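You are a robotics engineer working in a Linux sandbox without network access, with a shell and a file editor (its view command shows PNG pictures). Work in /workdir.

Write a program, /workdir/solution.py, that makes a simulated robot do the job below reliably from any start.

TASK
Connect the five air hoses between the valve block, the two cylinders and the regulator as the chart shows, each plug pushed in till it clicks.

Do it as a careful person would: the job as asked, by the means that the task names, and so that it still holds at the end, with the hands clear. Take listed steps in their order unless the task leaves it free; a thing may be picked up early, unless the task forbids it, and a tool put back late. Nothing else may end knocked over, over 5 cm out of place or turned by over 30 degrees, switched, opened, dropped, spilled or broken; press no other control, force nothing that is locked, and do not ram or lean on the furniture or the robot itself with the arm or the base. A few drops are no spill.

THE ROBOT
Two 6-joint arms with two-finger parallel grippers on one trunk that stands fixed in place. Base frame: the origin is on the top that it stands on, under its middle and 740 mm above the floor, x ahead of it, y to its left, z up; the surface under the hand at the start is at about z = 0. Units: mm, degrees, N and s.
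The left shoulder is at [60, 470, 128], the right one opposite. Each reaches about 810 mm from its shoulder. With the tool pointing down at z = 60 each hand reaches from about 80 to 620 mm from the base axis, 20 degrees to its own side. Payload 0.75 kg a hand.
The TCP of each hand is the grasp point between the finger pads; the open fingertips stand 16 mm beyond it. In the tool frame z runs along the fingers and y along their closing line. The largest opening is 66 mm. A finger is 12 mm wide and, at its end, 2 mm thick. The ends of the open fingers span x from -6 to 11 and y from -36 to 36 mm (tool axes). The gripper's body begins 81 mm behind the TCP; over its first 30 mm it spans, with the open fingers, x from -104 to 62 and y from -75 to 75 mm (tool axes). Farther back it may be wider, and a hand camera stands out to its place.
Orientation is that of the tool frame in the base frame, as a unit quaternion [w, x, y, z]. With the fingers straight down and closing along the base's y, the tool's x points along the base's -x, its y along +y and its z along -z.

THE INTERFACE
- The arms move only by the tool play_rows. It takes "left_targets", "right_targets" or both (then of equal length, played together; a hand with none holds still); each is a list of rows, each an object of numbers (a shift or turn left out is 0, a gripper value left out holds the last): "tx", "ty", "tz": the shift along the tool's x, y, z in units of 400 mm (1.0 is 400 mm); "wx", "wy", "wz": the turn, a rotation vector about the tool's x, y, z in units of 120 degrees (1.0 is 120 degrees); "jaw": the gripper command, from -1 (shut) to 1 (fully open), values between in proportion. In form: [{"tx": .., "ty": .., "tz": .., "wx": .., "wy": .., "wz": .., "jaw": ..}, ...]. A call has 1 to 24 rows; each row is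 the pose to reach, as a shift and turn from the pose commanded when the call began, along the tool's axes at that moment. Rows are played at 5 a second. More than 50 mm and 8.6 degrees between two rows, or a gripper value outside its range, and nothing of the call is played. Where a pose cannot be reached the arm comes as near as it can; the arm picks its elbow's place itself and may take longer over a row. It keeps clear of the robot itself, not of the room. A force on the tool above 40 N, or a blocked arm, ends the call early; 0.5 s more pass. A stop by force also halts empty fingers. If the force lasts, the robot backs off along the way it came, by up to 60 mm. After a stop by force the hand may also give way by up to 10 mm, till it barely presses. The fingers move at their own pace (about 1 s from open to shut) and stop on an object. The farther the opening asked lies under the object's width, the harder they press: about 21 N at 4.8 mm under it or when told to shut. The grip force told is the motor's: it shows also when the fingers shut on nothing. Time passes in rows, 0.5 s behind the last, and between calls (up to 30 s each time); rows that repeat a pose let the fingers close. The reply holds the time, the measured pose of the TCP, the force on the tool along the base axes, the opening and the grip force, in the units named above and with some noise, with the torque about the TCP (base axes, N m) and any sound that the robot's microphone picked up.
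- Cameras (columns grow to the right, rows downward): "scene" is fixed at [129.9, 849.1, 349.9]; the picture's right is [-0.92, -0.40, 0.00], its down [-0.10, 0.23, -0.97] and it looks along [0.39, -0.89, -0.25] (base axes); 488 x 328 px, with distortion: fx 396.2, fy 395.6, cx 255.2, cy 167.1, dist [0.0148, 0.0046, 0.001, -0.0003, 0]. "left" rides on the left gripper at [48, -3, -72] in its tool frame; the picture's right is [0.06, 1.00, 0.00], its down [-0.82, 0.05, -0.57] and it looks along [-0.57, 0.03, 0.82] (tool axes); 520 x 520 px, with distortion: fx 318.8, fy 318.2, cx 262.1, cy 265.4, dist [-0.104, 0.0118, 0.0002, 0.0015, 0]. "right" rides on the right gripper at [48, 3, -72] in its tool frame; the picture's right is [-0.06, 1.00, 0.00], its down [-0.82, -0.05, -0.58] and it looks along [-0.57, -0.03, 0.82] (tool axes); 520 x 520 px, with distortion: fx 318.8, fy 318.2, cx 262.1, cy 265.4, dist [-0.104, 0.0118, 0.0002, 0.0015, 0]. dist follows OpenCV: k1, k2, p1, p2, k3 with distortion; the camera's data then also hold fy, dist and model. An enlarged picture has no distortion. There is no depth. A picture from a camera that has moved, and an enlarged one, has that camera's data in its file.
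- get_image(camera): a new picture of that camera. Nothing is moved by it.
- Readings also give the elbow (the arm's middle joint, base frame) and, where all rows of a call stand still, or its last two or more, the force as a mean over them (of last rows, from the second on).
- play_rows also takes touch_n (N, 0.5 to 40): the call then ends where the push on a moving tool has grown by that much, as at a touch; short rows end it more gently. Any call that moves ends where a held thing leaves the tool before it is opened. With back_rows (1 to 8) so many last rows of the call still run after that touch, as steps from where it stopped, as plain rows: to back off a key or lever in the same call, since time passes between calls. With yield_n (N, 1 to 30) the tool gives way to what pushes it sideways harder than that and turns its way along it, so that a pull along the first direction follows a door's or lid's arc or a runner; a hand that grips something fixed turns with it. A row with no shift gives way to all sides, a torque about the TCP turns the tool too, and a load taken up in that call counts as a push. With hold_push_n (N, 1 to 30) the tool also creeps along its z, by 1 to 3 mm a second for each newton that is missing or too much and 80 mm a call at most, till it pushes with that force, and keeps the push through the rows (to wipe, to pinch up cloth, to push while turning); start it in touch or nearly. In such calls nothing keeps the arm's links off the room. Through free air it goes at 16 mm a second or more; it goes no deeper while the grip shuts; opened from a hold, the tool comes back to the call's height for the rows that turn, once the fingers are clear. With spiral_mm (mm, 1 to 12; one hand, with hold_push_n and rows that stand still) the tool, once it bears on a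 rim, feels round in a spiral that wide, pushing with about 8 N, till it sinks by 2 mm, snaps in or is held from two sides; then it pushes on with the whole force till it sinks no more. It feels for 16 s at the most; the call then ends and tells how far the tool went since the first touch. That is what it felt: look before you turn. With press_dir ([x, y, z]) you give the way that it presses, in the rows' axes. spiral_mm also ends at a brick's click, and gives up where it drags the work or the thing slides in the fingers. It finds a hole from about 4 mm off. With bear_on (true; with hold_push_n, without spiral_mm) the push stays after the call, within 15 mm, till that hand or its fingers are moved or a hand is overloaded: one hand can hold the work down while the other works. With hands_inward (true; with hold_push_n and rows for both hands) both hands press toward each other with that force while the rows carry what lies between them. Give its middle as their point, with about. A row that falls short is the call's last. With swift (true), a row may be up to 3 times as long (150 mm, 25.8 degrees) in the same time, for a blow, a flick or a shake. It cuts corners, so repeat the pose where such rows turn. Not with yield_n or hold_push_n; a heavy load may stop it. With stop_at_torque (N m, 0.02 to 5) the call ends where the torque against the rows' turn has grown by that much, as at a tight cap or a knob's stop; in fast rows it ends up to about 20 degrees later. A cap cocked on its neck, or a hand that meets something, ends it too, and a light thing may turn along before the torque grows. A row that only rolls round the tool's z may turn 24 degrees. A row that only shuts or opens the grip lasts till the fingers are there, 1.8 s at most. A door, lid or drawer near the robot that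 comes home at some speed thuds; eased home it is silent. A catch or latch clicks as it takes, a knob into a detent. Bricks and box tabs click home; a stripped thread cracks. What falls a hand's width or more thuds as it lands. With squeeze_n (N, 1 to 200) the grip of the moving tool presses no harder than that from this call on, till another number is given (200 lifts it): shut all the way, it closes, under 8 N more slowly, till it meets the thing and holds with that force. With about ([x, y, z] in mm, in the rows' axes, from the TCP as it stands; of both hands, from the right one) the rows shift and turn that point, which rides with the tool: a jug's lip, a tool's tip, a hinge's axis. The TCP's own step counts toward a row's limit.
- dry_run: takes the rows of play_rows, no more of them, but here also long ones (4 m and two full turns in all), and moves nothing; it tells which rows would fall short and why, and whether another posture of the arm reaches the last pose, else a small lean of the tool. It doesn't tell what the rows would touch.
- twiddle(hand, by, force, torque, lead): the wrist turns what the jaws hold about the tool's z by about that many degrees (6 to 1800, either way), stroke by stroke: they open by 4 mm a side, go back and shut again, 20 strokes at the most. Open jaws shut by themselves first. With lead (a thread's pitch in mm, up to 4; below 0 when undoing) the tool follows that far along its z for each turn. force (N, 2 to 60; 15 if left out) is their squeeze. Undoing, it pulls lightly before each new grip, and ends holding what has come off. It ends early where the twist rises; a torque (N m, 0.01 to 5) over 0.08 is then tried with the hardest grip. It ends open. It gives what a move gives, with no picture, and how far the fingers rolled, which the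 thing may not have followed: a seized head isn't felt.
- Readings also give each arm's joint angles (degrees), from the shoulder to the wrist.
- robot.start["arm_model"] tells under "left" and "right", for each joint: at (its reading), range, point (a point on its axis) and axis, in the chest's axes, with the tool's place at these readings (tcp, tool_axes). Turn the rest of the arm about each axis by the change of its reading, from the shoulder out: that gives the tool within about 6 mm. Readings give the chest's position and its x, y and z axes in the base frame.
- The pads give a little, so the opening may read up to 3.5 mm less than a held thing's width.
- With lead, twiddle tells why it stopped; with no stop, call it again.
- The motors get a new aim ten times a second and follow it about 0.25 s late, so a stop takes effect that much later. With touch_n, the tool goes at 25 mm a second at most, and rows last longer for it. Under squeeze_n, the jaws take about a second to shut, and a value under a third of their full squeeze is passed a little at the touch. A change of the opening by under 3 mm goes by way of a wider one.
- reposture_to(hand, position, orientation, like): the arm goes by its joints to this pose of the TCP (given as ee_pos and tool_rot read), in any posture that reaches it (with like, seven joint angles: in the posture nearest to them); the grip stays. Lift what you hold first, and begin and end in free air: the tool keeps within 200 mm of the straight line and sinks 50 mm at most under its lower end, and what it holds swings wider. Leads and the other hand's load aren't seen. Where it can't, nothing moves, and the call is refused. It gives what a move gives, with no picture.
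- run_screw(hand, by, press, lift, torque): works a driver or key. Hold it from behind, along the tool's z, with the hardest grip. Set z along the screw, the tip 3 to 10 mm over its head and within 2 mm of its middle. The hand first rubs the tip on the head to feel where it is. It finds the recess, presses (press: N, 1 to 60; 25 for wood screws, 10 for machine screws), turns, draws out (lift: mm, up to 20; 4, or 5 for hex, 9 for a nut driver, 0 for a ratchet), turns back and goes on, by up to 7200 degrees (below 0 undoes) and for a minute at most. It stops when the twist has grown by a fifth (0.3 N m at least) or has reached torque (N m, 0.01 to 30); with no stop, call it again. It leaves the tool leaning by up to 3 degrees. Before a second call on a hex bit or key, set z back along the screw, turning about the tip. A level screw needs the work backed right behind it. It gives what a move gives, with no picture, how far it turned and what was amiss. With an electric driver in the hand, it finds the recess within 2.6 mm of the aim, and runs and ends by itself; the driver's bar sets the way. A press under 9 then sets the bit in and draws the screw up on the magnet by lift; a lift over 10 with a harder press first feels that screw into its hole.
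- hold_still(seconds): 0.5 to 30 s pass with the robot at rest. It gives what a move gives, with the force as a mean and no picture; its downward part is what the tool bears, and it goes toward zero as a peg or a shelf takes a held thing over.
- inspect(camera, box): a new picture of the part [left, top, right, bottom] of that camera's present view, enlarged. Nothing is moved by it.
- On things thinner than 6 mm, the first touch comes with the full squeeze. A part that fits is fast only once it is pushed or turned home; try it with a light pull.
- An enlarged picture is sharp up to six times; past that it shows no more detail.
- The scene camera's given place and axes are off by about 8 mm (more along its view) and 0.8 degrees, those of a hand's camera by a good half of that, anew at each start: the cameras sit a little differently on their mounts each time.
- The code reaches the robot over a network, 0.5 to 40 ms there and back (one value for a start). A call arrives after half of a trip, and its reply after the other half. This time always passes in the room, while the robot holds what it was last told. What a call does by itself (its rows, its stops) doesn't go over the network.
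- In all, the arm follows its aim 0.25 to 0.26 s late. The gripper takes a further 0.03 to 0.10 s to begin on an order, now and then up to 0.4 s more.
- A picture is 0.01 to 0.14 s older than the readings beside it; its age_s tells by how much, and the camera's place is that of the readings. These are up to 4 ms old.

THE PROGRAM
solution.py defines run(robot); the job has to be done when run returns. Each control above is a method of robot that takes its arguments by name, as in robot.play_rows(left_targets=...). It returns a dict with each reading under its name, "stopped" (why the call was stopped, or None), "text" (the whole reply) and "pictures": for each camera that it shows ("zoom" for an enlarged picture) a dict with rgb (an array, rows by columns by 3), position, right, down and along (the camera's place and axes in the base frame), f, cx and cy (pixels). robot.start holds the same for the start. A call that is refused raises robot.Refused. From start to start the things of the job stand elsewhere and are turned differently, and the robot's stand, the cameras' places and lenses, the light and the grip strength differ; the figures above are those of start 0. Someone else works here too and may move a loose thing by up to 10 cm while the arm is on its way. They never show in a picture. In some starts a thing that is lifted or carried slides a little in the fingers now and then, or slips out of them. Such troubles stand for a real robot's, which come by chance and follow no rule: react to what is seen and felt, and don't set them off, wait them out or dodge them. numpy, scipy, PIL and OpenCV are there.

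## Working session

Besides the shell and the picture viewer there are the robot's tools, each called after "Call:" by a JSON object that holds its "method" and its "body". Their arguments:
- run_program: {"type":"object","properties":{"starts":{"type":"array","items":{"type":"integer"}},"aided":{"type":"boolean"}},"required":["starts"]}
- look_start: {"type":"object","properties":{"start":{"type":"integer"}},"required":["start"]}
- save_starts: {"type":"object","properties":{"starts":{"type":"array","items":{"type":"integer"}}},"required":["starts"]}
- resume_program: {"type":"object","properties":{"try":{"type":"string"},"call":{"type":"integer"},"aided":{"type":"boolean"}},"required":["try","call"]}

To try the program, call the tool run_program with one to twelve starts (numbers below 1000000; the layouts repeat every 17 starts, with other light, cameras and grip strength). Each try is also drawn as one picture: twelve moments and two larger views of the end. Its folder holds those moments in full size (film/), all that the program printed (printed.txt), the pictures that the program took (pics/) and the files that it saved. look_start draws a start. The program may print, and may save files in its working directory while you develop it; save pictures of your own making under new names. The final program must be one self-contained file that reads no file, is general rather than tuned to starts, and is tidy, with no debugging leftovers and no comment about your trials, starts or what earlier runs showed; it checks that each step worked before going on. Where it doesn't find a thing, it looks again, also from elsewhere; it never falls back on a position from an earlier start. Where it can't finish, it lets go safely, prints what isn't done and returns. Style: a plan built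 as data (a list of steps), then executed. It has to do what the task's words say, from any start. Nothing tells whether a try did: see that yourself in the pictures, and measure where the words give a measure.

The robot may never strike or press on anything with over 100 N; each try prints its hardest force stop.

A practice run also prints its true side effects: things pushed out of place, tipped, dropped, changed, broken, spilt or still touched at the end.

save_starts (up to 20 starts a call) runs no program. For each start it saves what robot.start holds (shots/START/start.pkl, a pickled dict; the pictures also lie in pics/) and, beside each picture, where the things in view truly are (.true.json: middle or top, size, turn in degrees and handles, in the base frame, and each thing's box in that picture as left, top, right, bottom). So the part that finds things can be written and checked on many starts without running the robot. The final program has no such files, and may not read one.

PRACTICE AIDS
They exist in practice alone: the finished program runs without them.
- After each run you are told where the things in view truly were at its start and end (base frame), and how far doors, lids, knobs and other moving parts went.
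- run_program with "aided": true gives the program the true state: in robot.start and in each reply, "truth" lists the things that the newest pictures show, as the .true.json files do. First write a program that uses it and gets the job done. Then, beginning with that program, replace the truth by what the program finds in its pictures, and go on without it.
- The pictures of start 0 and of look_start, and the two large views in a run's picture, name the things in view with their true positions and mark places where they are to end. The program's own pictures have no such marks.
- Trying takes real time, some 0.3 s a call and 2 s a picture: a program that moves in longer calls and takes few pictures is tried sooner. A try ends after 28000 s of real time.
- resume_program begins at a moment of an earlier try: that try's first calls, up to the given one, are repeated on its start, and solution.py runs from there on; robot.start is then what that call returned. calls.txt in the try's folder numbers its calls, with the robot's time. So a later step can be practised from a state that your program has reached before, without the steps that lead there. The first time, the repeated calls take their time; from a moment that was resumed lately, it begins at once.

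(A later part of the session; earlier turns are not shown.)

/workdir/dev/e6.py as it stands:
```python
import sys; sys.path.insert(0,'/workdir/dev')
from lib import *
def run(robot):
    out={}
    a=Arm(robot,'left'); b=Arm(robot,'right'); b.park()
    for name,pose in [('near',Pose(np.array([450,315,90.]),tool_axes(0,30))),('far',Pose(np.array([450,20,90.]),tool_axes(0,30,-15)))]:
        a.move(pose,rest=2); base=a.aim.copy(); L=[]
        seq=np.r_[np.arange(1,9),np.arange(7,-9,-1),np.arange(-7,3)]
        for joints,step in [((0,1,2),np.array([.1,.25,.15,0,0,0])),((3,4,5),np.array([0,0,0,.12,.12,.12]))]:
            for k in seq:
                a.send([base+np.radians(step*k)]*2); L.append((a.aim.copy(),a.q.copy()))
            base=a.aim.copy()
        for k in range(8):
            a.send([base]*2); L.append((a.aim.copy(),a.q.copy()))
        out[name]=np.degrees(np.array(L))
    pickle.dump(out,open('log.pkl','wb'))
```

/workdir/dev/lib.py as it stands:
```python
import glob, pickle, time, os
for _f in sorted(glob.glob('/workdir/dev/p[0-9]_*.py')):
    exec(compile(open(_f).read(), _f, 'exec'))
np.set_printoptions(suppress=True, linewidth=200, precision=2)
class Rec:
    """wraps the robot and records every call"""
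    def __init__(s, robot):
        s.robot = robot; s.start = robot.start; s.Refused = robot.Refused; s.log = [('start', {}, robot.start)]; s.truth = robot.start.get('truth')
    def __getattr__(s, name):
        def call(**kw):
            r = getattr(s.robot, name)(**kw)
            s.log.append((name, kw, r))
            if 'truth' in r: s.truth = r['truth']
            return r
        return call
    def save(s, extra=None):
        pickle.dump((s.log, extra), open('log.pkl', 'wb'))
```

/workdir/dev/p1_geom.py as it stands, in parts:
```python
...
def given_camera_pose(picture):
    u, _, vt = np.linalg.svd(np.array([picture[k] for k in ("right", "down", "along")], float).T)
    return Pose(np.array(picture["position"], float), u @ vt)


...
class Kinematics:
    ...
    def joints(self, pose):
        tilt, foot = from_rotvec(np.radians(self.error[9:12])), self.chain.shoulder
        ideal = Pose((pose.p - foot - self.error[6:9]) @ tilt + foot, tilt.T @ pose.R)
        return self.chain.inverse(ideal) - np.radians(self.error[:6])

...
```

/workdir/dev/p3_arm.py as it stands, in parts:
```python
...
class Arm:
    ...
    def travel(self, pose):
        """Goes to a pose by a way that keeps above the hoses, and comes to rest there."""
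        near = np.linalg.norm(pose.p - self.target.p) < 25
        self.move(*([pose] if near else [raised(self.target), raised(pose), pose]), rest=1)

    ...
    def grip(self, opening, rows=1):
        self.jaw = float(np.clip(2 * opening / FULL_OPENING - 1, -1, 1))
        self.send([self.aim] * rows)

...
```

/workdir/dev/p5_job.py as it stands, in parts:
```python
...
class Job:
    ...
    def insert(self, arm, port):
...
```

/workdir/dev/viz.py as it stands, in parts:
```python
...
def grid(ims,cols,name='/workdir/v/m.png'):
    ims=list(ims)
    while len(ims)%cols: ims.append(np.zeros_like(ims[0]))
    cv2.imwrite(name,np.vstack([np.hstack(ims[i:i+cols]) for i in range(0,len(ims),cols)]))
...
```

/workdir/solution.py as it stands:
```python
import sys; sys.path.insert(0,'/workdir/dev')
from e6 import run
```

View /workdir/runs/009_start1/film.png

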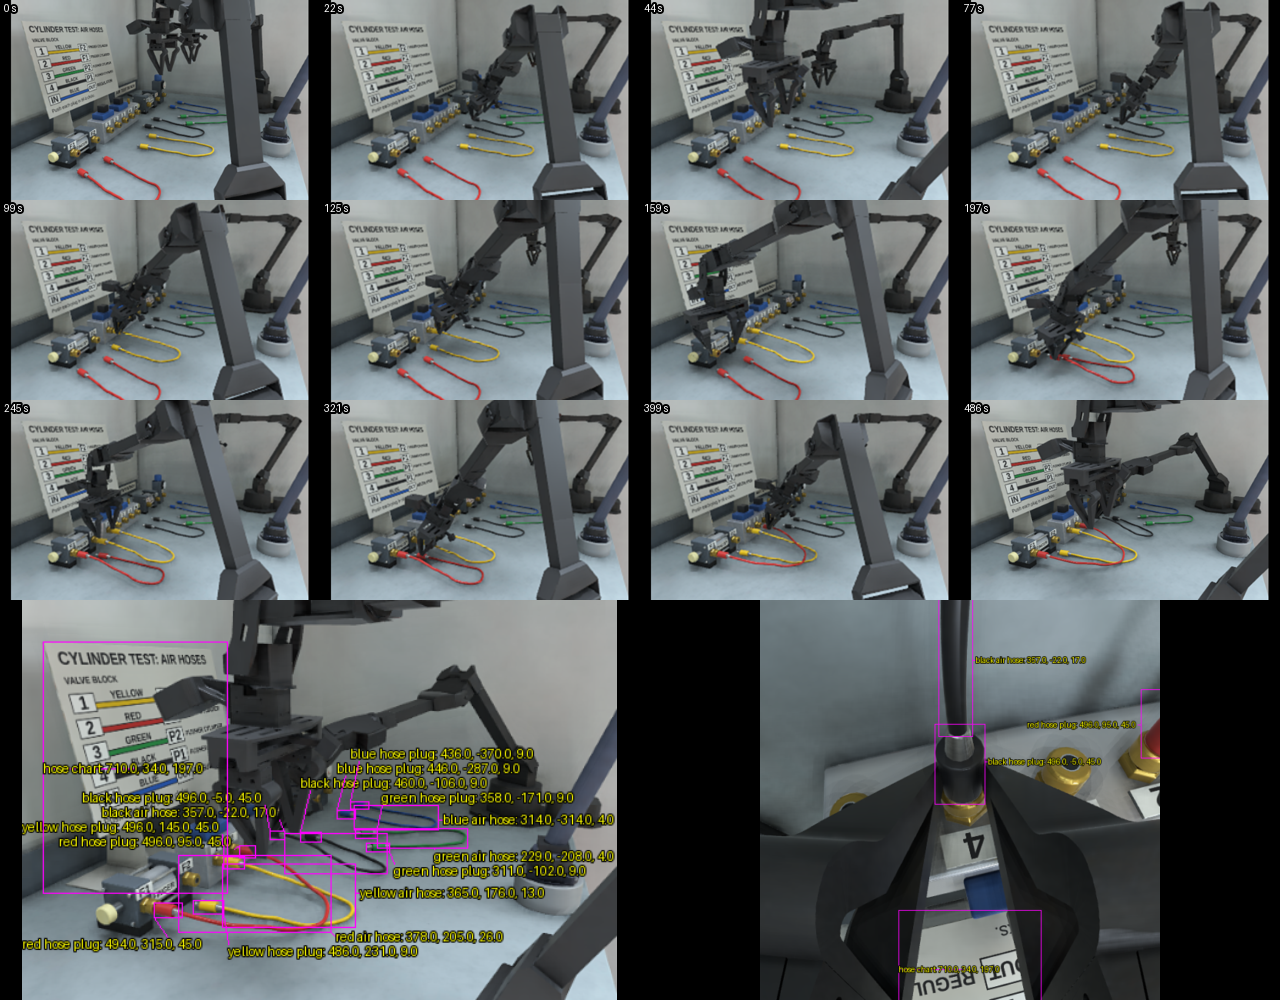

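```bash
cd /workdir; cat > dev/e7.py <<'E'
import sys; sys.path.insert(0,'/workdir/dev')
from lib import *
def run(robot):
    a=Arm(robot,'left'); cam=given_camera_pose(robot.start['pictures']['scene']); P=robot.start['pictures']['scene']
    spot=cam.p+cam.R[:,2]*430
    out=[]
    a.grip(26)
    for k,R in enumerate([cam.R@np.array([[0,1,0],[0,0,1],[1,0,0]]).astype(float)@np.diag([-1,-1,1]), cam.R@np.array([[1,0,0],[0,0,1],[0,-1,0]]).astype(float)]):
        pose=Pose(spot+R[:,2]*35,R); print(R,np.linalg.det(R),np.degrees(a.kinematics.joints(pose)))
        a.travel(pose)
        z=robot.inspect(camera='scene',box=[int(P['cx'])-85,int(P['cy'])-85,int(P['cx'])+85,int(P['cy'])+85])['pictures']['zoom']
        out.append((z,tuple(a.pose),a.width))
    pickle.dump(out,open('log.pkl','wb'))
E
echo "import sys; sys.path.insert(0,'/workdir/dev')
from e7 import run" > solution.py
```

```text
(no output)
```

Call:
{"method": "run_program", "body": {"starts": [1], "aided": true}}

```text
start 1: the program ran to its end; ended at 9 s after 5 calls; force stops 0; side effects: none; picture: runs/011_start1/film.png
truly, at the start (base frame, mm): red air hose middle [342.0, 340.0, 4.0]; red hose plug middle [477.0, 341.0, 9.0], turned -108.0 degrees; red hose plug middle [451.0, 261.0, 9.0], turned -108.0 degrees; yellow air hose middle [268.0, 95.0, 4.0]; yellow hose plug middle [391.0, 148.0, 9.0], turned -85.0 degrees; yellow hose plug middle [398.0, 64.0, 9.0], turned -85.0 degrees; green air hose middle [229.0, -208.0, 4.0]; green hose plug middle [311.0, -102.0, 9.0], turned -56.0 degrees; green hose plug middle [358.0, -171.0, 9.0], turned -56.0 degrees; black air hose middle [325.0, -43.0, 4.0]; black hose plug middle [451.0, -13.0, 9.0], turned -90.0 degrees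; black hose plug middle [452.0, -97.0, 9.0], turned -90.0 degrees; blue air hose middle [314.0, -314.0, 4.0]; blue hose plug middle [446.0, -287.0, 9.0], turned -97.0 degrees; blue hose plug middle [436.0, -370.0, 9.0], turned -97.0 degrees; hose chart middle [710.0, 34.0, 197.0], turned -89.0 degrees
truly, at the end (base frame, mm): red air hose middle [342.0, 340.0, 4.0]; red hose plug middle [477.0, 341.0, 9.0], turned -108.0 degrees; red hose plug middle [451.0, 261.0, 9.0], turned -108.0 degrees; yellow air hose middle [268.0, 95.0, 4.0]; yellow hose plug middle [391.0, 148.0, 9.0], turned -85.0 degrees; yellow hose plug middle [398.0, 64.0, 9.0], turned -85.0 degrees; green air hose middle [229.0, -208.0, 4.0]; green hose plug middle [311.0, -102.0, 9.0], turned -56.0 degrees; green hose plug middle [358.0, -171.0, 9.0], turned -56.0 degrees; black air hose middle [325.0, -43.0, 4.0]; black hose plug middle [451.0, -13.0, 9.0], turned -90.0 degrees; black hose plug middle [452.0, -97.0, 9.0], turned -90.0 degrees; blue air hose middle [314.0, -314.0, 4.0]; blue hose plug middle [446.0, -287.0, 9.0], turned -97.0 degrees; blue hose plug middle [436.0, -370.0, 9.0], turned -97.0 degrees; hose chart middle [710.0, 34.0, 197.0], turned -89.0 degrees
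[[-0.34  0.94 -0.1 ]
 [ 0.9   0.35  0.27]
 [ 0.29 -0.   -0.96]] 0.9999999999999999 [-28.23 -19.97 110.15  11.13 102.25  42.42]
[[-0.94 -0.34 -0.1 ]
 [-0.35  0.9   0.27]
 [ 0.    0.29 -0.96]] 0.9999999999999998 [-28.23 -19.97 110.15  11.13 102.25 -47.58]
```

```bash
cd /workdir; python3 - <<'E'
import sys; sys.path.insert(0,'/workdir/dev')
from viz import *
out=pickle.load(open('runs/011_start1/log.pkl','rb')); ims=[]
for z,pose,w in out:
    c=given_camera_pose(z); im=cv2.convertScaleAbs(z['rgb'][...,::-1],alpha=1.8); print(im.shape,z['f'],w)
    im=cv2.resize(im,(700,700)); k=700/z['rgb'].shape[0]
    def pr(p):
        X=(pose[0]+pose[1]@np.array(p,float)-c.p)@c.R; return tuple(int(v) for v in k*(X[:2]/X[2]*z['f']+[z['cx'],z['cy']]))
    for zz in range(20,-90,-10):
        for t in range(-50,51,10):
            p=(0,t,zz) if len(ims)==0 else (t,0,zz)
            cv2.circle(im,pr(p),3 if t==0 and zz==0 else 1,(0,0,255),-1)
    ims.append(im)
grid(ims,2)
E
```

```text
(327, 488, 3) 757.8 26.0
(327, 488, 3) 757.8 26.0
```

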